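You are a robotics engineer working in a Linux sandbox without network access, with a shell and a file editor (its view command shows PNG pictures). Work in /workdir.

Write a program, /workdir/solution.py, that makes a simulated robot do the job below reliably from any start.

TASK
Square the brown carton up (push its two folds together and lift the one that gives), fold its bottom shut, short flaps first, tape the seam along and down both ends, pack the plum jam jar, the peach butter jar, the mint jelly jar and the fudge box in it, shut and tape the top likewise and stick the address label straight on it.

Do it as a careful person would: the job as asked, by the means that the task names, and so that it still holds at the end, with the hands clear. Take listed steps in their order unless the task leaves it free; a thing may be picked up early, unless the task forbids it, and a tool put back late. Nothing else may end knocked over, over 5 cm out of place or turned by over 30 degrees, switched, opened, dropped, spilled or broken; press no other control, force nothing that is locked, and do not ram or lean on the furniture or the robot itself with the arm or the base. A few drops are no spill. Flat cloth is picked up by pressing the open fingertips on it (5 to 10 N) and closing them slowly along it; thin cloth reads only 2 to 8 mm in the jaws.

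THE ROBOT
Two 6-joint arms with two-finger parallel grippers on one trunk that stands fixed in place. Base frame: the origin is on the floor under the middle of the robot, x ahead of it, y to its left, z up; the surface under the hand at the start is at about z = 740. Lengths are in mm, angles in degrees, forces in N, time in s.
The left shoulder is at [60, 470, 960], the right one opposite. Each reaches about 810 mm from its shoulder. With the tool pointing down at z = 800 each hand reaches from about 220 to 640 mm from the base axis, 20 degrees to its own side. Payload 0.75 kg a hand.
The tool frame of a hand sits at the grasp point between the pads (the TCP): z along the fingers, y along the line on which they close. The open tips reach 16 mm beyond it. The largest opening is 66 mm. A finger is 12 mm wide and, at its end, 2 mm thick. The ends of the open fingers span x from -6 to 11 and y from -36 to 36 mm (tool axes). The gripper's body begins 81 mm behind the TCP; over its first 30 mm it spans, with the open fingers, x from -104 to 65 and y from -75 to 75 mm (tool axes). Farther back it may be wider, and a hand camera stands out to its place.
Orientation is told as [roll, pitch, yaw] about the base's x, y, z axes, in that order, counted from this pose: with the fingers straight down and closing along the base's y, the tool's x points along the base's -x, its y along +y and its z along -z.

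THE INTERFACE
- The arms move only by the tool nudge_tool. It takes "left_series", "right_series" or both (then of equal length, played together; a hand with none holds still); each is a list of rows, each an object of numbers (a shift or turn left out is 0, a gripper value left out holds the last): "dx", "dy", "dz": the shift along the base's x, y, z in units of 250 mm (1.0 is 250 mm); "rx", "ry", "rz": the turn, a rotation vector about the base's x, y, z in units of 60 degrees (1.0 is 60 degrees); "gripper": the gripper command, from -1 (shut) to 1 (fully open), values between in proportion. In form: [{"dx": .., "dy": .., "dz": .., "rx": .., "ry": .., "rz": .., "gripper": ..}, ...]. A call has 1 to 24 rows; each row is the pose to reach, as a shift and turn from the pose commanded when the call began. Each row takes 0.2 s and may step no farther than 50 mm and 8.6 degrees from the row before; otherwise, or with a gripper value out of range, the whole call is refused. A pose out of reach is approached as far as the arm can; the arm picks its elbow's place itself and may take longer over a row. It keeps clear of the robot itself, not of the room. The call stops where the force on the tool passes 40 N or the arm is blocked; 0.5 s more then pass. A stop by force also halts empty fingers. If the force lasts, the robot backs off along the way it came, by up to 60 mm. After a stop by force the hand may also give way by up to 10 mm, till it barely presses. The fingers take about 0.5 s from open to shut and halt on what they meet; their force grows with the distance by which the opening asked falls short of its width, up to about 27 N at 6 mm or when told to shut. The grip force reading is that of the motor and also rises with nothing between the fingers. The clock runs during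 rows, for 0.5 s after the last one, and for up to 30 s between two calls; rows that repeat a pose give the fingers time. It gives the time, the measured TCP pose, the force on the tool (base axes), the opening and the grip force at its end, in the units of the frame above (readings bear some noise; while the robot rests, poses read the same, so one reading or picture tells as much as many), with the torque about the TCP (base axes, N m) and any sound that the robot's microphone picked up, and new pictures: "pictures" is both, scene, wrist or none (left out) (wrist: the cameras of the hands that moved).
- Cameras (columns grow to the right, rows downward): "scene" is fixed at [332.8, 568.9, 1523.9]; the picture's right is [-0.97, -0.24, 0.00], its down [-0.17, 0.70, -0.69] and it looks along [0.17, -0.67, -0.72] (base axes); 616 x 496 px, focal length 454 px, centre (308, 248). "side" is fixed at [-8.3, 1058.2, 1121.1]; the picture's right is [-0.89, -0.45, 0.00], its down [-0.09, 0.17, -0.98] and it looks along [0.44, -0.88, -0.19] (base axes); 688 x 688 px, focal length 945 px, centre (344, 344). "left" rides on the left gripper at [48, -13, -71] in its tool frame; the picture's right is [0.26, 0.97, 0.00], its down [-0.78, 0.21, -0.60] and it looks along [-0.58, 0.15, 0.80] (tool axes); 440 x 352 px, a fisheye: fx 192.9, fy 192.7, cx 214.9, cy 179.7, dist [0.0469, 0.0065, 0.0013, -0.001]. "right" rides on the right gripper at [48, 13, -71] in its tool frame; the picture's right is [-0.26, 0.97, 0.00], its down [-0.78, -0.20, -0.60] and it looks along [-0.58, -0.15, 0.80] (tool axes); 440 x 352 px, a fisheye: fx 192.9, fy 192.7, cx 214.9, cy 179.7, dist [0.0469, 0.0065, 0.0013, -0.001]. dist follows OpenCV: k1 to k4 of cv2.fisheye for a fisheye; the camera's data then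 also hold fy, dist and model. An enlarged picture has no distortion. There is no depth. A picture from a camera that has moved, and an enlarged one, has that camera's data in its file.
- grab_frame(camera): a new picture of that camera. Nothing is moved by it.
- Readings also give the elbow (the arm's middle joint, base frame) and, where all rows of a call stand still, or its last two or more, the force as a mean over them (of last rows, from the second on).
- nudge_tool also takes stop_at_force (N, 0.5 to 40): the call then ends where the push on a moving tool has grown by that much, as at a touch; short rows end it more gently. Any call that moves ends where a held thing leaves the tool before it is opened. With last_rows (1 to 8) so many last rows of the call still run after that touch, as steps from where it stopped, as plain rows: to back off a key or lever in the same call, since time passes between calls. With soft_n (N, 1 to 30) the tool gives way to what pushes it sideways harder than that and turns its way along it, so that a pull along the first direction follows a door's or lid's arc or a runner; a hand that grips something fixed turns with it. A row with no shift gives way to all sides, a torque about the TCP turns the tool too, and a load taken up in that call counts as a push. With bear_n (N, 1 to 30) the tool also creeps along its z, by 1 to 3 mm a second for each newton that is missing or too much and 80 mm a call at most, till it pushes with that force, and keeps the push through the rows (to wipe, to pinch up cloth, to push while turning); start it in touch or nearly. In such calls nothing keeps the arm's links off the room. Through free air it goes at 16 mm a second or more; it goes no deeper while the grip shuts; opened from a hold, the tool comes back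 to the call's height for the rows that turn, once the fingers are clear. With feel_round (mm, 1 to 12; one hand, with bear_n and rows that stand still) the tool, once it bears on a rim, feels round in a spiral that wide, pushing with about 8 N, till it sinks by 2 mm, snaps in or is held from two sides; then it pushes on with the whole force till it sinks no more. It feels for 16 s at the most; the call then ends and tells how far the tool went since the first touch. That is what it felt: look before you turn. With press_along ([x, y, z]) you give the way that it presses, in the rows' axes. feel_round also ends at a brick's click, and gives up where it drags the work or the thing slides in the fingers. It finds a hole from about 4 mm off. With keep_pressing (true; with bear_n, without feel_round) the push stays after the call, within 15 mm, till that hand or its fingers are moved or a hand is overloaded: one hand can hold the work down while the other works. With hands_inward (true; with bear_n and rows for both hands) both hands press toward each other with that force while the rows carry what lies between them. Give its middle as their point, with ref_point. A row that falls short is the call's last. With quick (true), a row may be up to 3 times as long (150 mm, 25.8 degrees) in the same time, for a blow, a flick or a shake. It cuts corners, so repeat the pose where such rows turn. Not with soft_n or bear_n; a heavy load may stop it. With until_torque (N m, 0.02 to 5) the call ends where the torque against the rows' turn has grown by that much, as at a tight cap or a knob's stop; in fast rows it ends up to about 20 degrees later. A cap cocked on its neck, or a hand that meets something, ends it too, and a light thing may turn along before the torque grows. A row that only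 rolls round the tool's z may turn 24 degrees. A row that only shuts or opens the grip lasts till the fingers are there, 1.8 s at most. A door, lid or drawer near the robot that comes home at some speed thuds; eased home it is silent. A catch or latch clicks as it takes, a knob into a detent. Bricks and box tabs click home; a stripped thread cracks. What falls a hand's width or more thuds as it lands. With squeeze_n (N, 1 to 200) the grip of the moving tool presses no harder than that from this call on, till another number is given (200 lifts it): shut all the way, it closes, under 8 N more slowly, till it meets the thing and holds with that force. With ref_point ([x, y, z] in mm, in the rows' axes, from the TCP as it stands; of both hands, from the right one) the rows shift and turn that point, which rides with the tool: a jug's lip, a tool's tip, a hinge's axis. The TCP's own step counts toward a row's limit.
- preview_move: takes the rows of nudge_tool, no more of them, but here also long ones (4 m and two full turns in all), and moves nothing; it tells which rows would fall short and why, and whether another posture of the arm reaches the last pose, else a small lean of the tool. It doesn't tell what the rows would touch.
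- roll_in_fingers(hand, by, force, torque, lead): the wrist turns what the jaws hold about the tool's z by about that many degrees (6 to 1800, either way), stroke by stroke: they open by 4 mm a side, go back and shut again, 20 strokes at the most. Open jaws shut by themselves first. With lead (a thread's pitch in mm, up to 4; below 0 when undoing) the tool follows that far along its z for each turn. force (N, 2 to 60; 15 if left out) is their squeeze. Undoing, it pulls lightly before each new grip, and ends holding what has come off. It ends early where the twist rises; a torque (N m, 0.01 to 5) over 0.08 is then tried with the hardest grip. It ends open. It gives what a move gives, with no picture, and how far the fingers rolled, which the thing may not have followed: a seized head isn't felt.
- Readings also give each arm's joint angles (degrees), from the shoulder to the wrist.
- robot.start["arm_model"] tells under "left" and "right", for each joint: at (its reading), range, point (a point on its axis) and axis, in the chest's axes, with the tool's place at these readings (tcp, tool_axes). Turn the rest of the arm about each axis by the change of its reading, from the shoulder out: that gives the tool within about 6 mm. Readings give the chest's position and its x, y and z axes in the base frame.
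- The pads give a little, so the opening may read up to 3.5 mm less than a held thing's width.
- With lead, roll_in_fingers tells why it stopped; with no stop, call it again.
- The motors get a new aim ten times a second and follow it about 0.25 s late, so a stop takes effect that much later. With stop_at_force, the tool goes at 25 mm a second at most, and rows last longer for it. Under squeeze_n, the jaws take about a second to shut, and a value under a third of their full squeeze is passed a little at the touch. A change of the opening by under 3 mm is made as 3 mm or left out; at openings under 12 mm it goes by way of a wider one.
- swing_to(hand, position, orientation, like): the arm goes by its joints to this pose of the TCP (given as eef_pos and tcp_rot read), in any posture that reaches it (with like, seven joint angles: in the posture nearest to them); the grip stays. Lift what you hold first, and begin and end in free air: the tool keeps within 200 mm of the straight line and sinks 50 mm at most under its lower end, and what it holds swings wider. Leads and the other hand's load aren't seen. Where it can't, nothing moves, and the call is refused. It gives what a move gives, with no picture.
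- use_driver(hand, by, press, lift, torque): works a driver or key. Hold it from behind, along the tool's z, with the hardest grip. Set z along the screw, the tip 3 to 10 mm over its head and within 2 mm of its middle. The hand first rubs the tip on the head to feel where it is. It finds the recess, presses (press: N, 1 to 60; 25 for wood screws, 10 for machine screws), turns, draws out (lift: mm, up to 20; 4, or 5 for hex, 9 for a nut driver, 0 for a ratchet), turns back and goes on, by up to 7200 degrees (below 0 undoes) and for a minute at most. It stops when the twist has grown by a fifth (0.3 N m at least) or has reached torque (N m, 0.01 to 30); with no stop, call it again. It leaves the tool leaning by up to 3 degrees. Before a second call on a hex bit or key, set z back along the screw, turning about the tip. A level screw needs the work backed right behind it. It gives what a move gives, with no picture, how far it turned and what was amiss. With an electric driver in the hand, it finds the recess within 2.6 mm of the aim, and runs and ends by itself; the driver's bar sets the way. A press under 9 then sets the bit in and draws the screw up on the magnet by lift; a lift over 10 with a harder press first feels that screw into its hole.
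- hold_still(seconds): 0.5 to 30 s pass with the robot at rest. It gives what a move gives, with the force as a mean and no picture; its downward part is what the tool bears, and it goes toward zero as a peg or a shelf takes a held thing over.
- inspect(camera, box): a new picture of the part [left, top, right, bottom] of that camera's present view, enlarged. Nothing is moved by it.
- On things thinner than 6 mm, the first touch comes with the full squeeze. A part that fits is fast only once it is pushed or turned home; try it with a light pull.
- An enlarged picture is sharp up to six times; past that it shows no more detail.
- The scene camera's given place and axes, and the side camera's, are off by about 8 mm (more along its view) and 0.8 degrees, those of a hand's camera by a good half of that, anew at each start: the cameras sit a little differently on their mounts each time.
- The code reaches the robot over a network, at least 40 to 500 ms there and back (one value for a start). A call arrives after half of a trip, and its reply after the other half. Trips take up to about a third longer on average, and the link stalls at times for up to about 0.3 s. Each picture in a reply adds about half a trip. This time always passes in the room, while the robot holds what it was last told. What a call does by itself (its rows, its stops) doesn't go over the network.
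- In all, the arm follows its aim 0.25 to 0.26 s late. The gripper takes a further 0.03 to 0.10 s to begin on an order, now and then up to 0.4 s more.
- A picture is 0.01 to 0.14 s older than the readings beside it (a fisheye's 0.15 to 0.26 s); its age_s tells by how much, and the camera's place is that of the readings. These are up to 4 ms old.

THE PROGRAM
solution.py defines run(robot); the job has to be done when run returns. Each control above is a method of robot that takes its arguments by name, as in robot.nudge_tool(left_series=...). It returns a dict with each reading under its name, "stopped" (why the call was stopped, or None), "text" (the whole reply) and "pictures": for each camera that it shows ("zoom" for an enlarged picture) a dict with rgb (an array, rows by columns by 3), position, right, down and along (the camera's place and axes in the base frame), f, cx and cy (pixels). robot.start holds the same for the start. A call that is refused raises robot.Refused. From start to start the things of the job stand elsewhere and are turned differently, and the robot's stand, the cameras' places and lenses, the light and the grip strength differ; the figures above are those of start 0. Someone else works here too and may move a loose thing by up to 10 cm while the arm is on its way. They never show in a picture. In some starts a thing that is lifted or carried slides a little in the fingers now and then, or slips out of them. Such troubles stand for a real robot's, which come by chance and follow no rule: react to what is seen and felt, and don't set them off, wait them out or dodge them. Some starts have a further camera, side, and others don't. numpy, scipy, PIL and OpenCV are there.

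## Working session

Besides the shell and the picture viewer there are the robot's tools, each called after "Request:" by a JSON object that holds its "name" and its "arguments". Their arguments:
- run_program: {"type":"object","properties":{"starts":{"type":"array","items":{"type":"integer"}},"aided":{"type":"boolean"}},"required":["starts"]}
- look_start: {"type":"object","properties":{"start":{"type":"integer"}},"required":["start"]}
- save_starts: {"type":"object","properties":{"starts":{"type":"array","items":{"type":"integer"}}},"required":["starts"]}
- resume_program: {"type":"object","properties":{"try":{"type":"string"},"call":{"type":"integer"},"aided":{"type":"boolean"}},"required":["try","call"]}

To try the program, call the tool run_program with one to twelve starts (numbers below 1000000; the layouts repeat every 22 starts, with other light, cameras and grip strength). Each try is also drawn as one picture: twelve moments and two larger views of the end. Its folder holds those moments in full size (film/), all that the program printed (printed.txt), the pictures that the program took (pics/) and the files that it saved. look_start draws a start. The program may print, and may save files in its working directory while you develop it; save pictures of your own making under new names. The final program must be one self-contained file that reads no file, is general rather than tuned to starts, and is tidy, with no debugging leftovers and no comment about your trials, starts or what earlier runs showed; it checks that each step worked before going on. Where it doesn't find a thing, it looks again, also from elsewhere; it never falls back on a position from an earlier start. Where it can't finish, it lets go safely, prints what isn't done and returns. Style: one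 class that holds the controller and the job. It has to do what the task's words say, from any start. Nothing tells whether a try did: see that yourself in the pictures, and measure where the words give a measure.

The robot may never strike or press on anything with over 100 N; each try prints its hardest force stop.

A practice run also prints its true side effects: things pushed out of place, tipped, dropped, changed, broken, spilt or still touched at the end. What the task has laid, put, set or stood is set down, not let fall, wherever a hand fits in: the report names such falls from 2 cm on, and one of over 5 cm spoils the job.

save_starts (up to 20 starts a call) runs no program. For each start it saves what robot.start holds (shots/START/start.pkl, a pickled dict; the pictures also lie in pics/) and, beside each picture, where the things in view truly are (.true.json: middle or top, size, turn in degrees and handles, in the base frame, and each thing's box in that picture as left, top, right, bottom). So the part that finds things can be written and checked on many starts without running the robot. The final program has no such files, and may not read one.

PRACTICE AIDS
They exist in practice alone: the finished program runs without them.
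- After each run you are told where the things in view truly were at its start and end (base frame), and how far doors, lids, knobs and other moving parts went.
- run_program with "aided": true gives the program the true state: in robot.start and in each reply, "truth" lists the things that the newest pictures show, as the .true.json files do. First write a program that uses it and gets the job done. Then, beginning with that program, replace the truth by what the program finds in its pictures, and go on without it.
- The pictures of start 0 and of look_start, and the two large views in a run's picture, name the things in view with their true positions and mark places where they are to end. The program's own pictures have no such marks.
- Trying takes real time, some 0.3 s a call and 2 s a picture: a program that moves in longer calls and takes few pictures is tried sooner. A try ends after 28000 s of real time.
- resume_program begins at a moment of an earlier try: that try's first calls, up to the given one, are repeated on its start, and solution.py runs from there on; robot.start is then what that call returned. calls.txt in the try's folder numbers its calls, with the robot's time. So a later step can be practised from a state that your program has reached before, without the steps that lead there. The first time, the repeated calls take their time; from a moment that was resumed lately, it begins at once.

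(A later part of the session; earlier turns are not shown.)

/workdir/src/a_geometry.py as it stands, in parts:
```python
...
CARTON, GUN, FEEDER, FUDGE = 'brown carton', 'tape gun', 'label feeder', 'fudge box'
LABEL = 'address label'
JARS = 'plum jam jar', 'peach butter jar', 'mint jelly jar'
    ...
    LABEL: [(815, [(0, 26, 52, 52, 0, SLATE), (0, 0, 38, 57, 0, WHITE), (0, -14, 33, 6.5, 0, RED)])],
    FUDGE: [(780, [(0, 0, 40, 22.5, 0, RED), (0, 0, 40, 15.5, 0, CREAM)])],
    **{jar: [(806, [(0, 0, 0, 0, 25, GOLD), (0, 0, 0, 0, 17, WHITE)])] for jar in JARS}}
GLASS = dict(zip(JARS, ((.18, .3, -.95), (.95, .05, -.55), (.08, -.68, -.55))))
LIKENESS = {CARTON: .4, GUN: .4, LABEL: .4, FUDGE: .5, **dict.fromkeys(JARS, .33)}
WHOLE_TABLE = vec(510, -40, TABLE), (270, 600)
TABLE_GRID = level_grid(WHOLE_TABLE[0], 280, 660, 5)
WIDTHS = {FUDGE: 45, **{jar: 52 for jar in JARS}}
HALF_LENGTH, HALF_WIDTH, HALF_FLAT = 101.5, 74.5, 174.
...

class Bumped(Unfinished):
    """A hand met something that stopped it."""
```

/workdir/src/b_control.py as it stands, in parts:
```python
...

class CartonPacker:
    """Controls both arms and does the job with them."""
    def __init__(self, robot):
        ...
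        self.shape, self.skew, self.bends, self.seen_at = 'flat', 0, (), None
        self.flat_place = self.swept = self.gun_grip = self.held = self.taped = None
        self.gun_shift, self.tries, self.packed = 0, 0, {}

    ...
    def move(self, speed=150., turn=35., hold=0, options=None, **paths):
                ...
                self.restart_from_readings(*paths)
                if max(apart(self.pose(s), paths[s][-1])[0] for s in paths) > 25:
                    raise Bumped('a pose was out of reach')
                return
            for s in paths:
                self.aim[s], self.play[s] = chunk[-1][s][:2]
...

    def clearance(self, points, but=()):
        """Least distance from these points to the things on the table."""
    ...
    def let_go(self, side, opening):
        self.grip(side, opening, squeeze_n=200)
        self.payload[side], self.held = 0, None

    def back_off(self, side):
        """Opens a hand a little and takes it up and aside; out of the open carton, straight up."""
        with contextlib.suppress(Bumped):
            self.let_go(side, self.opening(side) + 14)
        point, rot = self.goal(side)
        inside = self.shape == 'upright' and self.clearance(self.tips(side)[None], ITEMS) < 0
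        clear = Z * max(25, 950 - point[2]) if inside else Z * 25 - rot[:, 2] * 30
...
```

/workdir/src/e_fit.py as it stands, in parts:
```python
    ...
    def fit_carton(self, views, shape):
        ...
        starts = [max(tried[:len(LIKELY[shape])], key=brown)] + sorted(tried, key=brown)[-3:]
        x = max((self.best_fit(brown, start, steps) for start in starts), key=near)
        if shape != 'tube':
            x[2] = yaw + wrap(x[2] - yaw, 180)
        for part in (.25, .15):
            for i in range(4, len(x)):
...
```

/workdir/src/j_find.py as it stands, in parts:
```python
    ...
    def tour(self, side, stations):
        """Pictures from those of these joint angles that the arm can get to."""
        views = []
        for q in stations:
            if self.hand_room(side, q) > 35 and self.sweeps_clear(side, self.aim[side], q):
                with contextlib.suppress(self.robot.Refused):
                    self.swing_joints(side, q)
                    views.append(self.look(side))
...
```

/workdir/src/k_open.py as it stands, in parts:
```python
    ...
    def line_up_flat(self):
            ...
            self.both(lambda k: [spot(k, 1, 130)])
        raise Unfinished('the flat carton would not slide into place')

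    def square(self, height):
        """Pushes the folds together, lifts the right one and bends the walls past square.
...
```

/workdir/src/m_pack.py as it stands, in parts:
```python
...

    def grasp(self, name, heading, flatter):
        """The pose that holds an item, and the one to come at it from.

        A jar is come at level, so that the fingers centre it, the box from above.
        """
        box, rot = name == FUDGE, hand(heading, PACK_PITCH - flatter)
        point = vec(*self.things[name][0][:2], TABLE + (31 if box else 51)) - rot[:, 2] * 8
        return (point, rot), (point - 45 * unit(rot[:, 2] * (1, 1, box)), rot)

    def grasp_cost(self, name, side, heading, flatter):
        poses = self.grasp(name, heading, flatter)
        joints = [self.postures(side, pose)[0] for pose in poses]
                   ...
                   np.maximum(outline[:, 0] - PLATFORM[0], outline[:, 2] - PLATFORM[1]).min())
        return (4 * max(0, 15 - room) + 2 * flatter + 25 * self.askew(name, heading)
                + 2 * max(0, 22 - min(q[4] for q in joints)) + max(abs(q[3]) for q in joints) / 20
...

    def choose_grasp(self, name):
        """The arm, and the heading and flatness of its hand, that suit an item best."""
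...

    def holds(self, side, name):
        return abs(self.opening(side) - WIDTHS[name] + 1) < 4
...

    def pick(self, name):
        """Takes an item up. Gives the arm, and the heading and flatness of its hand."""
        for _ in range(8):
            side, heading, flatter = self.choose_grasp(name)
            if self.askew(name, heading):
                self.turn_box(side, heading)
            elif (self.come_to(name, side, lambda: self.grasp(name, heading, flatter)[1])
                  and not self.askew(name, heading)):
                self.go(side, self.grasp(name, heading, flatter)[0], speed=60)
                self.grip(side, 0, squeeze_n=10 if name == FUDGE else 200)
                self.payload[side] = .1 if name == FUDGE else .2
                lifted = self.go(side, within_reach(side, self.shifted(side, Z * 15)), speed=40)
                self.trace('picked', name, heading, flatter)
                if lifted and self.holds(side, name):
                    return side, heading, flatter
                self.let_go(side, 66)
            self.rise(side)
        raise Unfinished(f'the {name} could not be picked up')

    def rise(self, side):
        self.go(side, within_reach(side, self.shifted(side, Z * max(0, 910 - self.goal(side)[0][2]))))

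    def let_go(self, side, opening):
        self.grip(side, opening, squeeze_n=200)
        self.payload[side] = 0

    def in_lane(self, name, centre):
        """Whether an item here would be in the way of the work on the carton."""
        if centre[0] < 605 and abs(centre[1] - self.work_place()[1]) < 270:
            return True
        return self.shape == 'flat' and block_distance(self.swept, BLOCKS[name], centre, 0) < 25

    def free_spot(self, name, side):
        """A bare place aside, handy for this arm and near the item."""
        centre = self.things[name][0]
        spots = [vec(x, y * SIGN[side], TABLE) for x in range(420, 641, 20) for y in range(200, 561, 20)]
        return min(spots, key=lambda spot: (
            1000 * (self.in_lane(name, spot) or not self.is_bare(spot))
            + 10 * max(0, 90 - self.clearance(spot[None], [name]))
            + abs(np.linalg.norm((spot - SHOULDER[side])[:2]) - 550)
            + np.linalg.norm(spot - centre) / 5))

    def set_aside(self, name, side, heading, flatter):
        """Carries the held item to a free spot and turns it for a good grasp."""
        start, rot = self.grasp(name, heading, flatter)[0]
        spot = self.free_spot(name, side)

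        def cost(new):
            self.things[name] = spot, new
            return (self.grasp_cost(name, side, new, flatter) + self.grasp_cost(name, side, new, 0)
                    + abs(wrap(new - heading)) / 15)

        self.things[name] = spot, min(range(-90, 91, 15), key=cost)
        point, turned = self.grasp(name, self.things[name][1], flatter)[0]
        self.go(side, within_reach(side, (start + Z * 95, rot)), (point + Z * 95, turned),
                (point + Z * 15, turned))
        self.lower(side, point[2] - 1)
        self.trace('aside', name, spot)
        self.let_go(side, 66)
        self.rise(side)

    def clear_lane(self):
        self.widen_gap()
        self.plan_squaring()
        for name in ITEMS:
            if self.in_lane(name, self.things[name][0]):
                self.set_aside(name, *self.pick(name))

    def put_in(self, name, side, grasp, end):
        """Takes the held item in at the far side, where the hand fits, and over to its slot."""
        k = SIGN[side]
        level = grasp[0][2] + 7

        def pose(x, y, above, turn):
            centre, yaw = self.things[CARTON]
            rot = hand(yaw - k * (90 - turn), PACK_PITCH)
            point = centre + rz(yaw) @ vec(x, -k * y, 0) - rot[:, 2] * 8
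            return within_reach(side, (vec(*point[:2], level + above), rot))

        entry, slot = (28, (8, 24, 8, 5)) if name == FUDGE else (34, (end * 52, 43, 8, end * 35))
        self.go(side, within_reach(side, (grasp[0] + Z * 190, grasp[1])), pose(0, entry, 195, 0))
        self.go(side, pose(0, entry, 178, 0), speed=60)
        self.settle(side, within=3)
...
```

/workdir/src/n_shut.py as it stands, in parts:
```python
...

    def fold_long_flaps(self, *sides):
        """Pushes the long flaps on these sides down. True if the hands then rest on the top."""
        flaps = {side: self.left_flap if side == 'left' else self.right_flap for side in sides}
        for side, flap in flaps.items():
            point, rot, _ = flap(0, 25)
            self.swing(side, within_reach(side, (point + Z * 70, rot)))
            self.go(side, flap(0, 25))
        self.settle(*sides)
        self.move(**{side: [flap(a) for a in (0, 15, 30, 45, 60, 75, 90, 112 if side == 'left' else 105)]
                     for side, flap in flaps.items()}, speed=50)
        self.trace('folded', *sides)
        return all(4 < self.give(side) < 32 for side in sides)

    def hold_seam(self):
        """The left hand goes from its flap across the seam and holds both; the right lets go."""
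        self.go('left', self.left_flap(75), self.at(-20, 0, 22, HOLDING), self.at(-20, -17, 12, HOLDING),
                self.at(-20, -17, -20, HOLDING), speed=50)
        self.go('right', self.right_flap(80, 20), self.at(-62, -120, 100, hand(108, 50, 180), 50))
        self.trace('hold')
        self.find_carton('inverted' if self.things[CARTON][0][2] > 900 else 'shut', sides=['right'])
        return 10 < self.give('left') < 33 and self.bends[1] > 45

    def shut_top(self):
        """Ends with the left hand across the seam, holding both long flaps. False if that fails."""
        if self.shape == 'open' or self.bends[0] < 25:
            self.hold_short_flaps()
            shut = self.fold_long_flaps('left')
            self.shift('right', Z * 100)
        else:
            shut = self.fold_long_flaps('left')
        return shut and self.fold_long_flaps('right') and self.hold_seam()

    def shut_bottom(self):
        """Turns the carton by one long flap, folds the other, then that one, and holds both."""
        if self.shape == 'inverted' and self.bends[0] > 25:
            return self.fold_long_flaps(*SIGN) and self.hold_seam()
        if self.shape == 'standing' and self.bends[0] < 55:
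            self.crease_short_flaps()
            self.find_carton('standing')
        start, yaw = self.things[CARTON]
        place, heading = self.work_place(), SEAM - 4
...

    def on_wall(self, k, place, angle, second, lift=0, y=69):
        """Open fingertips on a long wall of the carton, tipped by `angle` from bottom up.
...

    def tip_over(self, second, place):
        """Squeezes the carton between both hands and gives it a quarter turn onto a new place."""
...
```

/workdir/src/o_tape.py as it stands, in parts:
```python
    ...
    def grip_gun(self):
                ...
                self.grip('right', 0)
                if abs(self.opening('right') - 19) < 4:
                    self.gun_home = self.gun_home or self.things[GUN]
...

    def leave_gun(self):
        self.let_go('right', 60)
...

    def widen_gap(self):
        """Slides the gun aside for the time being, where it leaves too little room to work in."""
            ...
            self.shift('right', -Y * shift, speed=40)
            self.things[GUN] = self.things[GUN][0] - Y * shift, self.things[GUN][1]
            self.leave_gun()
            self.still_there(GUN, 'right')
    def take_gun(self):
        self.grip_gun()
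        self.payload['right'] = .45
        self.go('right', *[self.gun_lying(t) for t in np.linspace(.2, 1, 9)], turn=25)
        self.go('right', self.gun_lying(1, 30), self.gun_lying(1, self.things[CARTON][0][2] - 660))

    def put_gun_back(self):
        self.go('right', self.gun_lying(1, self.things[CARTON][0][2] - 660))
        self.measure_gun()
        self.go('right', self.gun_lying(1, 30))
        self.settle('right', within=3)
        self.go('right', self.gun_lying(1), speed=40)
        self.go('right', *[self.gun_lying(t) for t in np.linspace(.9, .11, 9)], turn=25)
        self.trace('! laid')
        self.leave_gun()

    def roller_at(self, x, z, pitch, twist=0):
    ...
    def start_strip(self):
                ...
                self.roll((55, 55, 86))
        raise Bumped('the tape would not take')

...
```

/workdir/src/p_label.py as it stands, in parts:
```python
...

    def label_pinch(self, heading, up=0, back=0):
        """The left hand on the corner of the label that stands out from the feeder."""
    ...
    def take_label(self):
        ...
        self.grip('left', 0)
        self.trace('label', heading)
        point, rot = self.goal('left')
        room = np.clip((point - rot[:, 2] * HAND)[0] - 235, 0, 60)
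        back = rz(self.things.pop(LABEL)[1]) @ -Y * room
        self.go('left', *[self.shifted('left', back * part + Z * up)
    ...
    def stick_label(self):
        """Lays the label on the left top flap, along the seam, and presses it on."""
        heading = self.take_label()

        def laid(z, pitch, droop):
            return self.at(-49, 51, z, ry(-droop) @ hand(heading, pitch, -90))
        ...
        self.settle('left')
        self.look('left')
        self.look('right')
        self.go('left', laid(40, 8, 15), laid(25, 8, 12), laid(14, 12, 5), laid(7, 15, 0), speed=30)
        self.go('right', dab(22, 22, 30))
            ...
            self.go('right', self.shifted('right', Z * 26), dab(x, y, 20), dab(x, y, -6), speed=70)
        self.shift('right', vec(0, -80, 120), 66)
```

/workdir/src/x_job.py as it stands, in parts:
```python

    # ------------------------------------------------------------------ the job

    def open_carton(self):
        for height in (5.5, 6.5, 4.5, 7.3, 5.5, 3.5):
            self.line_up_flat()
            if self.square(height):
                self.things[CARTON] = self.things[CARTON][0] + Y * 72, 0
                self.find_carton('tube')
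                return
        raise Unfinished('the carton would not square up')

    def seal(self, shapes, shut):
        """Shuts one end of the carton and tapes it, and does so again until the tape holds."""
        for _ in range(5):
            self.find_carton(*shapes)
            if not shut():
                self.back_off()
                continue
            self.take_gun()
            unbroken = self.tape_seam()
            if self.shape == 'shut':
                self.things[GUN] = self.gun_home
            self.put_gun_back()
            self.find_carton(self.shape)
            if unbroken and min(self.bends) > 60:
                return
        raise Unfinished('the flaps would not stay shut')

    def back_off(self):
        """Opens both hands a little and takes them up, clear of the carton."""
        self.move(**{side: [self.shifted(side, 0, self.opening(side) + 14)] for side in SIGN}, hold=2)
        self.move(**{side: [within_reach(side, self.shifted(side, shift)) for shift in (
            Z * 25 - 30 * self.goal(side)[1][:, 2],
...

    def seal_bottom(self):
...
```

```bash
cd /workdir; python3 - <<'E'
exec(open('/workdir/tools/sub.py').read())
import glob
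cut('e_fit.py',"        x = max((self.best_fit(brown, start","        for part in","""        fits = [self.best_fit(brown, start, steps) for start in starts]
        x = max((np.r_[x[:2], yaw + wrap(x[2] - yaw, 180), x[3:]] for x in fits), key=near)
""")
cut('b_control.py','class Bumped(','class CartonPacker','''class Mishap(Unfinished):
    """Something went wrong that another try may mend."""


class Slipped(Mishap):
    """A held thing left the fingers."""


def expect(condition, trouble):
    if not condition:
        raise Mishap(trouble)


''')
sub('b_control.py','''                if max(apart(self.pose(s), paths[s][-1])[0] for s in paths) > 25:
                    raise Bumped('a pose was out of reach')
                return
''','''                return expect(all(apart(self.pose(s), paths[s][-1])[0] < 25 for s in paths),
                              'a pose was out of reach')
''')
sub('b_control.py','''        with contextlib.suppress(Bumped):
            self.let_go(''','''        with contextlib.suppress(Bumped):
            self.go(side, self.pose(side))
            self.let_go(''')
sub('b_control.py',"self.gun_shift, self.tries, self.packed = 0, 0, {}","self.gun_shift, self.tries, self.packed, self.way_back = 0, 0, {}, []")
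sub('b_control.py',"self.flat_place = self.swept = self.gun_grip","self.floor, self.views = {1: 0, -1: 0}, []\n        self.flat_place = self.swept = self.gun_grip")
sub('b_control.py',"self.payload[side], self.held = 0, None","self.payload[side] = 0")
sub('j_find.py','''        views = []
        for turn in (0, 20, -20):
            self.watch(sides, turn)
            views += [self.look(side) for side in sides]
            _, x, purity, shape = max((self.fit_carton(views, shape) + (shape,) for shape in shapes),''','''        self.views = []
        for turn in (0, 20, -20):
            self.watch(sides, turn)
            self.views += [self.look(side) for side in sides]
            _, x, purity, shape = max((self.fit_carton(self.views, shape) + (shape,) for shape in shapes),''')

# ---------------- opening
sub('k_open.py',"        raise Unfinished('the flat carton would not slide into place')","        raise Unfinished('the flat carton would not slide into place')")
cut('k_open.py','    def square(','',"""    def fold(self, k, inward, z, lean=None):
        return self.at(*self.on_fold(k, inward, z + self.floor[k], lean), 66)

    def over_fold(self, inward, z, lean, depth=14):
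        \"\"\"The right fingers against their fold, with the tips some way below it.\"\"\"
        c, s = cos_sin(FINGER_TAPER - lean)
        return within_reach('right', self.fold(-1, inward - depth * s, z - depth * c, lean))

    def raised(self, k, angle, z=8, off=0):
        \"\"\"A hand at its fold when the short walls have risen by this angle.\"\"\"
        c, s = cos_sin(angle)
        if k > 0:
            return self.fold(k, 6 + z * c / s - off, z, max(13, angle - 39))
        return self.over_fold(9 + 145 * (1 - c) - off, 4 + 145 * s,
                              np.interp(angle, (38, 56, 90), (6, -3, -10)), np.clip(angle - 32, 6, 14))

    def feel_floor(self, *sides):
        \"\"\"Touches the table beside the flat carton's folds, to know its height for each hand.\"\"\"
        self.floor = {1: 0, -1: 0}
        self.move(**{s: [self.fold(SIGN[s], 0, 130), self.fold(SIGN[s], -15, 16)] for s in sides})
        self.settle(*sides)
        self.move(**{s: [self.fold(SIGN[s], -15, -5)] for s in sides}, speed=30)
        self.floor.update({SIGN[s]: self.pose(s)[0][2] - self.fold(SIGN[s], 0, 0)[0][2] for s in sides})
        self.trace('floor', vec(*self.floor.values()))

    def break_flat(self, height):
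        \"\"\"Pushes the folds together and lifts the right one. False if the walls stay flat.

        They give only when the fingertips meet the folds at their very hinges: the left one on
        the table, the right one about `height` over it.
        \"\"\"
        def pushing(k, inward, lift=0):
            return self.fold(k, inward, .3 if k > 0 else height + lift)

        self.feel_floor(*SIGN)
        self.both(lambda k: [self.fold(k, -17, 12), pushing(k, -9)], speed=30)
        self.settle(*SIGN, within=.6)
        self.both(lambda k: [pushing(k, -3)], speed=25)
        self.settle(*SIGN, within=.6)
        self.both(lambda k: [pushing(k, 0), pushing(k, 9, 4)], speed=25)
        flat = self.span()
        self.trace('flat', round(flat))
        if flat > 2 * HALF_FLAT - 5:
            self.both(lambda k: [pushing(k, 10, 28), pushing(k, 19, 28), pushing(k, 19, 68)], speed=20)
        self.trace('gave', round(flat - self.span()))
        if 3 < flat - self.span() < 21:
            return True
        self.both(lambda k: [pushing(k, 6, 3), pushing(k, -12, 3), self.fold(k, -12, 130)], speed=50)
        return False

    def take_folds(self, angle):
        \"\"\"Brings the hands to the folds of a carton that stands partly open.\"\"\"
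        centre, yaw = self.things[CARTON]
        self.things[CARTON] = centre - rz(yaw) @ Y * 72, yaw
        self.feel_floor('left')
        point, rot, opening = self.raised(-1, angle, off=25)
        self.go('right', within_reach('right', (point + Z * 80, rot, opening)))
        self.both(lambda k: [self.raised(k, angle, .3, 20)], speed=50)
        self.settle(*SIGN, within=1)
        self.both(lambda k: [self.raised(k, angle, .3)], speed=25)

    def bend_over(self, begun):
        \"\"\"Raises the walls, slides the carton to the middle and bends them past square.\"\"\"
        def bent(k, angle):
            c, s = cos_sin(angle)
            if k > 0:
                return self.fold(k, 6 + 200 * (1 - c), 6 + 200 * s, 51 + angle * .3)
            return self.over_fold(154 - min(angle, 10) / 2, 149, angle * .48 - 10)

        self.both(lambda k: [self.raised(k, max(angle, begun), .3) for angle in (38, 47, 56)], speed=50)
        self.both(lambda k: [self.raised(k, 62)])
        low, high = self.gap()
        middle = vec(455, np.clip(0, low + 145, high - 240), TABLE)
        self.things[CARTON] = middle - Y * 72, 0
        self.both(lambda k: [self.raised(k, 62)], speed=50, turn=15)
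        self.both(lambda k: [self.raised(k, angle) for angle in (71, 80, 90)]
                  + [bent(k, angle) for angle in (4, 10, 20, 30, 40, 50)], speed=50)
        self.trace('bent')
        self.both(lambda k: [bent(k, angle) for angle in (40, 30, 20, 10, 0)], speed=60)
        self.move(left=[self.shifted('left', vec(0, 25, 10)), self.shifted('left', vec(0, 50, 170))],
                  right=[self.shifted('right', vec(0, -50, 0)), self.shifted('right', vec(0, -70, 70))],
                  speed=80)
        self.shape, self.things[CARTON] = 'tube', (middle, 0)

    def square_up(self):
        self.find_carton('tube')
        if self.skew < 28:
            return True
        if self.skew < 78:
            self.take_folds(90 - self.skew)
            self.bend_over(90 - self.skew)
        else:
            self.line_up_flat()
            if self.break_flat((5.5, 6.5, 4.5, 7.3, 3.5)[self.tries % 5]):
                self.bend_over(30)
        return False

    def stand_up(self):
        \"\"\"Takes the open carton by both short bottom flaps and stands it on its top end.\"\"\"
        centre, yaw = self.find_carton('tube', 'inverted')
        if self.shape == 'inverted':
            return True
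        middle = centre + rz(yaw) @ (rx(self.skew) @ Z * HALF_WIDTH + Z * 1.5)
        place = self.work_place() * (0, .5, 0) + X * 390

        def flap(k, t, height, back=0, *opening):
            axes = rz(yaw * (1 - t)) @ ry(90 * t)
            skewed = axes @ rx(self.skew * max(1 - 2 * t, 0))
            rot = axes @ hand(0, 17 + back / 9)
            point = middle + (place - middle) * min(1.5 * t, 1)
            point = vec(*point[:2], height) + axes @ Y * k * HALF_LENGTH + skewed @ vec(-85, 0, 30)
            return (point - rot[:, 2] * back, rot) + opening

        for side, k in SIGN.items():
            self.swing(side, flap(k, 0, middle[2] + 80, 70), flap(k, 0, middle[2]), flap(k, 1, 878))
        self.both(lambda k: [flap(k, 0, middle[2], 60, 50)])
        self.settle(*SIGN)
        self.both(lambda k: [flap(k, 0, middle[2])], speed=70)
        self.both(lambda k: [flap(k, 0, middle[2], 0, 0)], hold=4)
        self.trace('pinched')
        expect(all(.8 < self.opening(side) < 8 for side in SIGN), 'a short flap was not gripped')
        self.both(lambda k: [flap(k, t, z) for t, z in ((.17, 860), (.45, 888), (.72, 895), (1, 878))],
                  speed=100)
        self.shape, self.things[CARTON] = 'inverted', (place, -90)
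        self.both(lambda k: [flap(k, 1, 858)], speed=40)
        self.trace('stood')
        self.both(lambda k: [flap(k, 1, 861, 0, 40)], hold=3)
        self.move(**{side: [self.shifted(side, Z * 10), within_reach(side, self.shifted(side, Z * 75))]
                     for side in SIGN})
        return False

    def crease(self):
        \"\"\"Bends both short bottom flaps right in and holds them there, so that they stay shut.\"\"\"
        def straddle(k, out, z, lean, opening):
            return self.at(-k * out, 7, z - 4, rz(90) @ rx(-k * lean) @ DOWN, opening)

        def push(k, angle, radius, lean, off=0):
            out, z = on_flap(HALF_LENGTH, angle, radius, off)
            c, s = cos_sin(lean)
            return straddle(k, out + 30 * c, z - 30 * s, lean, 60)

        # The light carton slides unless both flaps push back alike, or one hand holds it first.
        near, far = self.bends[2:]
        turns = [(1, -1)] if abs(near - far) < 25 else [(1,), (-1,)] if near > far else [(-1,), (1,)]
        self.both(lambda k: [push(k, 0, 120, 20, 30), push(k, 0, 50, 20, 25)])
        self.settle(*SIGN)
        for hands in turns:
            self.move(**{SIDE[k]: [push(k, *way) for way in (
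                (0, 50, 20), (25, 50, 15), (50, 46, 10), (75, 42, 5), (100, 38, 5), (125, 35, 5))]
                for k in hands}, speed=60)
            self.trace('pushed')
            for opening in (30, 16, 8, 8):
                with contextlib.suppress(Slipped):
                    self.move(**{SIDE[k]: [straddle(k, 104 - opening / 2, -25, 5, opening)]
                                 for k in hands}, speed=30, hold=1)
        self.call(self.robot.hold_still, seconds=min(8 + 10 * self.tries, 30))
        self.trace('creased')
        self.both(lambda k: [straddle(k, 85, -22, 5, 60), straddle(k, 85, 50, 10, 60),
                             straddle(k, 100, 110, 15, 60)], speed=60)

    def fold_short_flaps(self):
        self.find_carton('inverted')
        if min(self.bends[2:]) > 89 - 3 * self.tries:
            return True
        self.crease()
        return False
""")

# ---------------- shutting
cut('n_shut.py','    def fold_long_flaps(','    def on_wall(','''    def fold_long_flaps(self, *sides):
        """Pushes the long flaps on these sides down, till the hands rest on the top."""
        flaps = {side: self.left_flap if side == 'left' else self.right_flap for side in sides}
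        for side, flap in flaps.items():
            point, rot, _ = flap(0, 25)
            self.swing(side, within_reach(side, (point + Z * 70, rot)))
            self.go(side, flap(0, 25))
        self.settle(*sides)
        self.move(**{side: [flap(a) for a in (0, 15, 30, 45, 60, 75, 90, 112 if side == 'left' else 105)]
                     for side, flap in flaps.items()}, speed=50)
        self.trace('folded', *sides)
        expect(all(4 < self.give(side) < 32 for side in sides), 'a long flap would not fold')

    def hold_seam(self):
        """The left hand goes from its flap across the seam and holds both; the right lets go."""
        self.go('left', self.left_flap(75), self.at(-20, 0, 22, HOLDING), self.at(-20, -17, 12, HOLDING),
                self.at(-20, -17, -20, HOLDING), speed=50)
        self.go('right', self.right_flap(80, 20), self.at(-62, -120, 100, hand(108, 50, 180), 50))
        self.trace('hold')
        self.find_carton(self.shape, sides=['right'])
        expect(10 < self.give('left') < 33 and self.bends[1] > 45, 'the long flaps were not held down')

    def shut_top(self):
        """Ends with the left hand across the seam, holding both long flaps."""
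        if self.bends[0] < 25:
            self.hold_short_flaps()
            self.fold_long_flaps('left')
            self.shift('right', Z * 100)
        else:
            self.fold_long_flaps('left')
        self.fold_long_flaps('right')
        self.hold_seam()

    def pinch(self, angle, back=0, *opening):
        """The left hand on the near end of the left long flap, which is bent by this angle."""
        x, y, z = Y * HALF_WIDTH + rx(angle) @ vec(-70 - back, 0, 48)
        return self.at(x, y, z, rx(angle) @ hand(0, 8), *opening)

    def turn_carton(self, heading):
        """Takes the carton by its left long flap to the work place. Gives the flap's angle."""
        (start, yaw), bend = self.things[CARTON], self.bends[0] * (self.bends[0] > 12)
        place, path = self.work_place() + Z * start[2], []
        for t in np.linspace(1, 0, 7):
            self.things[CARTON] = start + (place - start) * t, yaw + (heading - yaw) * t
            path.insert(0, self.pinch(bend))
        point, rot = self.pinch(bend, 70)
        self.swing('left', (point + Z * 40, rot), *path)
        self.go('left', self.pinch(bend, 50, 44 - bend / 4))
        self.settle('left')
        self.go('left', self.pinch(bend), speed=60)
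        self.grip('left', 0)
        self.trace('pinched')
        expect(.8 < self.opening('left') < 8, 'the long flap was not gripped')
        self.go('left', *path, speed=60, turn=20)
        self.things[CARTON] = place, heading
        self.trace('turned')
        return bend

    def leave_flap(self, angle):
        self.go('left', self.pinch(angle, 0, 30), self.pinch(angle), self.pinch(angle, 60), speed=50)
        self.shift('left', vec(0, 40, 60), 0)

    def shut_bottom(self):
        """Turns the carton by one long flap, folds the other, then that one, and holds both."""
        centre, yaw = self.things[CARTON]
        placed = math.dist(centre[:2], self.work_place()[:2]) < 30 and abs(yaw - SEAM) < 12
        if self.bends[0] > 62 or placed and min(self.bends[:2]) > 25:
            self.fold_long_flaps(*SIGN)
            return self.hold_seam()
        if self.tries and max(self.bends[:2]) < 25:
            if yaw > -75:
                self.leave_flap(self.turn_carton(-90))
                self.find_carton('inverted')
            self.crease()
            self.find_carton('inverted')
        bend = self.turn_carton(SEAM)
        self.find_carton('inverted', sides=['right'])
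        self.fold_long_flaps('right')
        self.go('left', *[self.pinch(a) for a in (0, 20, 40, 60, 72) if a >= bend], self.pinch(45), speed=50)
        self.trace('rolled')
        self.leave_flap(45)
        self.swing('left', self.at(-20, 90, 110, HOLDING))
        self.go('left', self.left_flap(40, 15), self.left_flap(45), self.left_flap(60), speed=50)
        return self.hold_seam()

''')
cut('n_shut.py','    def tip_over(','','''    def flip_place(self):
        """Where the hands have room to set the carton down the right way up."""
        def cost(place):
            hands = [hand_outline(side, self.on_wall(k, place, 180, 1, 0, 80), 66)
                     for side, k in SIGN.items()]
            return (3 * max(0, 12 - self.clearance(np.vstack(hands), [CARTON]))
                    + np.linalg.norm(place[0] - self.work_place()))

        return min(((self.work_place() + (x, y, 0), SEAM + 3) for x in (0, -10, -20)
                    for y in range(-25, 26, 5)), key=cost)

    def tip_over(self, before, after):
        """Squeezes the carton between both hands and gives it a quarter turn."""
        start, place, second = self.find_carton(before, after), self.flip_place(), before == 'lying'
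        if self.shape == after:
            return True

        def wall(k, t, lift=0, y=69):
            between = [a + (b - a) * t for a, b in zip(start, place)]
            return self.on_wall(k, between, 90 * (second + t), second, lift, y)

        for side, k in SIGN.items():
            self.swing(side, wall(k, 0, 60, 110), wall(k, 0), wall(k, .5), wall(k, 1))
        self.both(lambda k: [wall(k, 0, 0, 92)])
        self.settle(*SIGN)
        self.both(lambda k: [wall(k, 0, 3)], speed=30)
        self.trace('squeezed')
        expect(140 < self.span() < 175, 'the carton was not held between the hands')
        grip = np.mean([self.pose(side)[0][2] - wall(k, 0)[0][2] for side, k in SIGN.items()])
        self.both(lambda k: [wall(k, t, 22) for t in np.linspace(0, 1, 7)], speed=70, turn=25)
        self.trace('turned', round(grip, 1))
        self.move(**{side: [self.shifted(side, Z * (wall(k, 1, grip - 2)[0][2] - self.pose(side)[0][2]))]
                     for side, k in SIGN.items()}, speed=30)
        self.trace('set down')
        self.both(lambda k: [wall(k, 1, 0, 88), wall(k, 1, 60, 100), wall(k, 1, 110, 150)], speed=80)
        self.shape, self.things[CARTON] = after, place
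        return False
''')

# ---------------- packing
cut('m_pack.py','    def clearance(','    def grasp_cost(','''    def grasp(self, name, heading, flatter):
        """The pose that holds an item, and the one to come at it from.

        A jar is come at level, so that the fingers centre it, the box from above.
        """
        box, rot = name == FUDGE, hand(heading, PACK_PITCH - flatter)
        point = (vec(*self.things[name][0][:2], TABLE + (31 if box else 51))
                 + rz(heading) @ X * 6 * box - rot[:, 2] * 8)
        return (point, rot), (point - 45 * unit(rot[:, 2] * (1, 1, box or flatter < 0)), rot)

''')
sub('m_pack.py',"4 * max(0, 15 - room) + 2 * flatter +","4 * max(0, 15 - room) + 2 * abs(flatter) +")
cut('m_pack.py','    def choose_grasp(','    def holds(','''    def jars_of(self, side):
        """The jars that an arm has packed, or that stand on its side for it to pack."""
        return [jar for jar in JARS if self.packed.get(jar) == side
                or self.things[jar][0][1] * SIGN[side] > 100 and jar not in self.packed]

    def choose_grasp(self, name):
        """The arm, and the heading and flatness of its hand, that suit an item best."""
        sides = [side for side in SIGN if name == FUDGE or len(set(self.jars_of(side)) - {name}) < 2]
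        ways = itertools.product(sides, wrap(self.things[name][1] + np.arange(0, 360, 15)),
                                 (0, 8, 16, 28, -28))
        way = min(ways, key=lambda way: self.grasp_cost(name, *way))
        if self.grasp_cost(name, *way) == math.inf:
            raise Unfinished(f'the {name} is out of reach')
        return way

''')
cut('m_pack.py','    def pick(','    def in_lane(','''    def pick(self, name):
        """Takes an item up. Gives the arm, and the heading and flatness of its hand."""
        for _ in range(6):
            side, heading, flatter = self.choose_grasp(name)
            if self.askew(name, heading):
                self.turn_box(side, heading)
            elif (self.come_to(name, side, lambda: self.grasp(name, heading, flatter)[1])
                  and not self.askew(name, heading)):
                break
            self.rise(side)
        else:
            raise Mishap(f'the {name} could not be got at')
        grasp = self.grasp(name, heading, flatter)[0]
        self.go(side, grasp, speed=60)
        self.grip(side, 0, squeeze_n=10 if name == FUDGE else 200)
        self.trace('picked', name, heading, flatter)
        expect(self.holds(side, name), f'the {name} was not gripped')
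        self.payload[side], self.held, self.way_back = .1 if name == FUDGE else .2, (name, side), [grasp]
        foot = vec(*self.things[name][0][:2], TABLE)
        aside = max([0 * X] + [rz(a) @ X * 10 for a in range(0, 360, 45)],
                    key=lambda shift: min(40, self.clearance((foot + shift)[None], [name])))
        self.carry(self.shifted(side, aside + Z * 15), speed=40)
        return side, heading, flatter

    def carry(self, *waypoints, speed=150):
        """Moves the held item on, noting the way back and checking that it is still held."""
        name, side = self.held
        for waypoint in waypoints:
            self.go(side, within_reach(side, waypoint), speed=speed)
            self.way_back.insert(0, self.goal(side))
            expect(self.holds(side, name), f'the {name} slipped')

    def carry_over(self, start, end, height):
        """Lifts the held item and swings it over to a pose, with the wrist turning the free way."""
        point, rot = self.goal(self.held[1])
        lifted = vec(*point[:2], height)
        self.carry((lifted, rot), ((lifted + end[0]) / 2, rz((end[2] - start) / 2) @ rot), end[:2])

    def set_down(self, point, opening):
        name, side = self.held
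        self.lower(side, point[2])
        self.trace('down')
        expect(self.holds(side, name) and math.dist(self.pose(side)[0], point) < 16,
               f'the {name} did not get to its place')
        self.let_go(side, opening)
        self.held = None

''')
cut('m_pack.py',"        self.things[name] = spot, min(range(-90","",'''        old, new = self.things[name], min(range(-90, 91, 15), key=cost)
''')
cut('m_pack.py','    def set_aside(','','''    def set_aside(self, name, side, heading, flatter):
        """Carries the held item to a free spot and turns it for a good grasp."""
        old, spot = self.things[name], self.free_spot(name, side)

        def cost(new):
            self.things[name] = spot, new
            return (self.grasp_cost(name, side, new, flatter) + self.grasp_cost(name, side, new, 0)
                    + abs(wrap(new - heading)) / 15)

        new = min(range(-90, 91, 15), key=cost)
        point, rot = self.grasp(name, new, flatter)[0]
        self.things[name] = old
        self.trace('! aside', name, spot)
        self.carry_over(heading, (point + Z * 95, rot, new), point[2] + 95)
        self.carry((point + Z * 15, rot))
        self.set_down(point - Z, 66)
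        self.things[name] = spot, new
        self.rise(side)

    def clear_lane(self):
        self.widen_gap()
        self.plan_squaring()
        for name in ITEMS:
            if self.in_lane(name, self.things[name][0]):
                self.set_aside(name, *self.pick(name))
        return True

    def put_in(self, name, side, heading):
        """Takes the held item in at the far side, where the hand fits, and over to its slot."""
        (centre, yaw), k = self.things[CARTON], SIGN[side]
        level = self.way_back[-1][0][2] + 7

        def place(x, y):
            return centre + rz(yaw) @ vec(x, -k * y, 0)

        def pose(x, y, above, turn):
            rot = hand(yaw - k * (90 - turn), PACK_PITCH)
            return within_reach(side, (vec(*(place(x, y) - rot[:, 2] * 8)[:2], level + above), rot))

        jars = list(self.packed.values()).count(side)
        if name == FUDGE:
            entry, x, y, turn = 31, 6 * (jars == 1), 27, 0
        else:
            entry, x, y, turn = 37, 120 * jars - 60, 36, 90 * jars - 45
        self.carry_over(heading, (*pose(0, entry, 200, 0), yaw - k * 90), level + 193)
        self.carry(pose(0, entry, 178, 0), speed=60)
        self.settle(side, within=3)
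        self.carry(pose(0, entry, 48, 0), speed=70)
        self.trace('in')
        self.carry(pose(x, y, 8, turn), speed=40)
        self.set_down(pose(x, y, -2, turn)[0], WIDTHS[name] + 8)
        self.packed[name], self.things[name] = side, (place(x, y), yaw + 90)
        self.go(side, pose(x * .8, entry, 35, turn * .8), pose(0, entry, 55, 0), speed=50)
        self.go(side, pose(0, entry, 150, 0))
        self.shift(side, vec(-40, k * 170, 20), 66)

    def pack(self, name):
        if name not in self.packed:
            self.find_carton('upright')
            side, heading, flatter = self.pick(name)
            if flatter:
                self.set_aside(name, side, heading, flatter)
            else:
                self.put_in(name, side, heading)
        return name in self.packed

    def put_item_back(self):
        """After a mishap: takes the item back the way it came, unless it has left the fingers."""
        (name, side), self.held = self.held, None
        if self.holds(side, name):
            point, rot = self.way_back.pop()
            self.go(side, *self.way_back, (point + Z * 8, rot), speed=70)
            self.lower(side, point[2] - 1)
            self.let_go(side, 66)
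        elif self.shape == 'upright' and self.over_carton(side):
            self.packed[name], self.things[name] = side, (self.tips(side), 0)
''')
sub('m_pack.py','''        new = min(range(-90, 91, 15), key=cost)
        point, rot = self.grasp(name, new, flatter)[0]''','''        new = min(range(-90, 91, 15), key=cost)
        point, rot = self.grasp(name, new, flatter)[0]''')
sub('b_control.py','''    def back_off(self, side):''','''    def over_carton(self, side):
        tips = vec(*self.tips(side)[:2], TABLE)[None]
        return block_distance(tips, BLOCKS[self.shape], *self.things[CARTON]) < 0

    def back_off(self, side):''')
sub('b_control.py',"self.clearance(self.tips(side)[None], ITEMS) < 0","self.over_carton(side)")

# ---------------- taping
cut('o_tape.py',"                if abs(self.opening('right') - 19) < 4:","    def leave_gun","""                if self.holds('right', GUN):
                    return
                self.leave_gun()
        raise Mishap('the tape gun could not be gripped')

""")
sub('a_geometry.py',"WIDTHS = {FUDGE: 45,","WIDTHS = {GUN: 20, FUDGE: 45,")
sub('o_tape.py',"""            self.things[GUN] = self.things[GUN][0] - Y * shift, self.things[GUN][1]
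""","""            self.shift_gun_place(-shift)
""")
sub('o_tape.py',"""    def widen_gap(self):""","""    def shift_gun_place(self, shift):
        self.things[GUN] = self.things[GUN][0] + Y * shift, self.things[GUN][1]
        self.gun_shift += shift

    def widen_gap(self):""")
sub('o_tape.py',"        self.payload['right'] = .45\n","        self.payload['right'], self.held = .45, (GUN, 'right')\n")
sub('o_tape.py',"""self.things[CARTON][0][2] - 660))

    def put_gun_back(self):
""","""self.things[CARTON][0][2] - 660))
        expect(self.holds('right', GUN), 'the tape gun slipped')

    def put_gun_back(self):
        if self.shape == 'upright':
            self.shift_gun_place(-self.gun_shift)
""")
sub('o_tape.py',"""        self.trace('! laid')
        self.leave_gun()""","""        self.trace('! laid')
        self.held = None
        self.leave_gun()""")
sub('o_tape.py',"raise Bumped('the tape would not take')","raise Mishap('the tape would not take')")
s=open('/workdir/src/o_tape.py').read()+'''
    def seal(self, shape, shut):
        """Shuts the upper end of the carton and tapes it."""
        self.find_carton(shape)
        if self.taped == shape and min(self.bends[:2]) > 66:
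            return True
        shut()
        self.take_gun()
        self.taped = shape if self.tape_seam() else None
        self.put_gun_back()
        return False
'''
open('/workdir/src/o_tape.py','w').write(s)

# ---------------- label
cut('p_label.py','    def label_pinch(','        self.trace(\'label\'','''    def label_pinch(self, heading, pitch, up=0, back=0):
        """The left hand on the corner of the label that stands out from the feeder."""
        centre, yaw = self.things[LABEL]
        axes = rz(yaw + 90)
        point = centre + axes @ (vec(-49, 22, up) - rz(heading) @ X * back)
        return tips_at(point, axes @ hand(heading, pitch, -90))

    def take_label(self):
        """Peels the label off the feeder. Gives the hand's heading against the label's length."""
        def cost(way):
            poses = [self.label_pinch(*way, 0, back) for back in (0, 30)]
            wrists = [point - rot[:, 2] * HAND for point, rot in poses]
            room = min(max(x - 205, z - 930) for x, _, z in wrists)
            return 4 * max(0, 20 - room) + abs(way[0] + 70) + 3 * way[1]

        self.search(LABEL, 'left')
        heading, pitch = min(itertools.product(range(-90, -49, 10), (15, 25, 35)), key=cost)
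        self.swing('left', self.label_pinch(heading, pitch, 110, 60), self.label_pinch(heading, pitch),
                   self.at(-49, 51, 20, hand(heading, 15, -90)))
        self.go('left', self.label_pinch(heading, pitch, 55, 35) + (24 if pitch < 20 else 30,))
        expect(self.still_there(LABEL, 'left'), 'the label had moved')
        self.go('left', self.label_pinch(heading, pitch, 0, 30))
        self.settle('left')
        self.go('left', self.label_pinch(heading, pitch), speed=30)
        self.grip('left', 0)
''')
sub('p_label.py',"self.trace('label', heading)","self.trace('label', heading, pitch)")
sub('p_label.py',"self.things.pop(LABEL)[1]","self.things[LABEL][1]")
sub('p_label.py','''        heading = self.take_label()

''','''        centre, yaw = self.find_carton('upright')
        fit, seen, turn = self.locate(STUCK, self.views, centre, (50, 60), yaw + np.arange(-110, -69, 10))
        self.trace('! stuck', round(fit, 2), rz(-yaw) @ (seen - centre), turn + 90 - yaw)
        if fit > LIKENESS[STUCK]:
            return True
        heading = self.take_label()

''')
sub('p_label.py',"""        self.look('left')
        self.look('right')
""","")
sub('p_label.py',"""vec(0, -80, 120), 66)
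""","""vec(0, -80, 120), 66)
        return False
""")
sub('a_geometry.py',"LABEL = 'address label'","LABEL, STUCK = 'address label', 'label on the carton'")
sub('a_geometry.py',"    FUDGE: [(780,","    STUCK: [(841, [(0, 0, 42, 64, 0, BROWN), (0, 0, 38, 57, 0, WHITE), (0, -14, 33, 6.5, 0, RED)])],\n    FUDGE: [(780,")
sub('a_geometry.py',"LABEL: .4, FUDGE","LABEL: .35, STUCK: .45, FUDGE")

open('/workdir/src/x_job.py','w').write('''
    # ------------------------------------------------------------------ the job

    def recover(self):
        """After a mishap: puts down what is held and takes both hands clear."""
        if self.held and self.held[0] != GUN:
            with contextlib.suppress(Mishap):
                self.put_item_back()
        self.back_off('left')
        if self.held and self.holds('right', GUN):
            with contextlib.suppress(Mishap):
                self.rise('right', self.things[CARTON][0][2] + 280)
                self.go('right', self.roller_at(0, 120, 45), speed=80)
                self.put_gun_back()
        self.held = None
        self.back_off('right')

    def achieve(self, step, *arguments):
        """Repeats a step, which looks before it acts, until it finds its work done."""
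        trouble = 'it did not work out'
        for self.tries in range(7):
            try:
                if step(*arguments):
                    return
            except (Mishap, self.robot.Refused) as mishap:
                trouble = str(mishap)
                self.trace('! MISHAP', mishap)
                self.recover()
        raise Unfinished(trouble)

    def steps(self):
        return [('find the things', self.survey),
                ('clear the middle of the table', self.clear_lane),
                ('square the carton up', self.square_up),
                ('stand it bottom up', self.stand_up),
                ('fold the short bottom flaps', self.fold_short_flaps),
                ('shut and tape the bottom', self.seal, 'inverted', self.shut_bottom),
                ('tip the carton on its end', self.tip_over, 'inverted', 'lying'),
                ('turn it upright', self.tip_over, 'lying', 'upright'),
                *[(f'pack the {name}', self.pack, name) for name in ITEMS],
                ('shut and tape the top', self.seal, 'upright', self.shut_top),
                ('stick the label on', self.stick_label)]

    def do_job(self):
        steps = self.steps()
        try:
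            while steps:
                self.achieve(*steps[0][1:])
                del steps[0]
            print('The carton is packed, taped and labelled.')
        except Unfinished as trouble:
            self.recover()
            print(f'Stopped, as {trouble}. Not done:', '; '.join(step[0] for step in steps))
''')
for f in glob.glob('/workdir/src/*.py'):
    s=open(f).read(); open(f,'w').write(s.replace('Bumped','Mishap'))
E
grep -n "'standing'\|'open'\|'shut'\|gun_home\|carton_solids\|BENDS" src/*.py
```

```text
src/k_open.py:178:        self.shape, self.things[CARTON] = 'standing', (place, -90)
src/m_pack.py:171:            self.find_carton('open')
src/n_shut.py:53:        self.find_carton('inverted' if self.things[CARTON][0][2] > 900 else 'shut', sides=['right'])
src/n_shut.py:58:        if self.shape == 'open' or self.bends[0] < 25:
src/n_shut.py:70:        if self.shape == 'standing' and self.bends[0] < 55:
src/n_shut.py:72:            self.find_carton('standing')
src/o_tape.py:27:                    self.gun_home = self.gun_home or self.things[GUN]
src/x_job.py:22:            if self.shape == 'shut':
src/x_job.py:23:                self.things[GUN] = self.gun_home
src/x_job.py:38:        self.seal(('standing', 'inverted'), self.shut_bottom)
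src/x_job.py:41:        self.seal(('open', 'shut'), self.shut_top)
src/x_job.py:48:        return [('survey', self.survey), ('lane', self.clear_lane), ('open', self.open_carton),Traceback (most recent call last):
  File "<stdin>", line 6, in <module>
  File "<string>", line 4, in cut
ValueError: substring not found
```

```bash
cd /workdir; grep -n "^class" src/*.py; d=$(ls -td /tmp/bash_jobs.$UID/*/ | head -3); for x in $d; do ls -la $x; done; grep -l "fold_short_flaps" -r /tmp 2>/dev/null | head
```

```text
src/a_geometry.py:281:class Unfinished(Exception):
src/a_geometry.py:285:class Bumped(Unfinished):
src/b_control.py:1:class Slipped(Bumped):
src/b_control.py:5:class CartonPacker:
total 20
drwx------ 2 agent agent 4096 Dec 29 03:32 .
drwx------ 3 agent agent 4096 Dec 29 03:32 ..
-rw-r--r-- 1 agent agent    5 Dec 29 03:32 pid
-rw-r--r-- 1 agent agent    0 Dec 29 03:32 stderr
-rw-r--r-- 1 agent agent  180 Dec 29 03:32 stdout
-rw-r--r-- 1 agent agent  314 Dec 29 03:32 waiter
```

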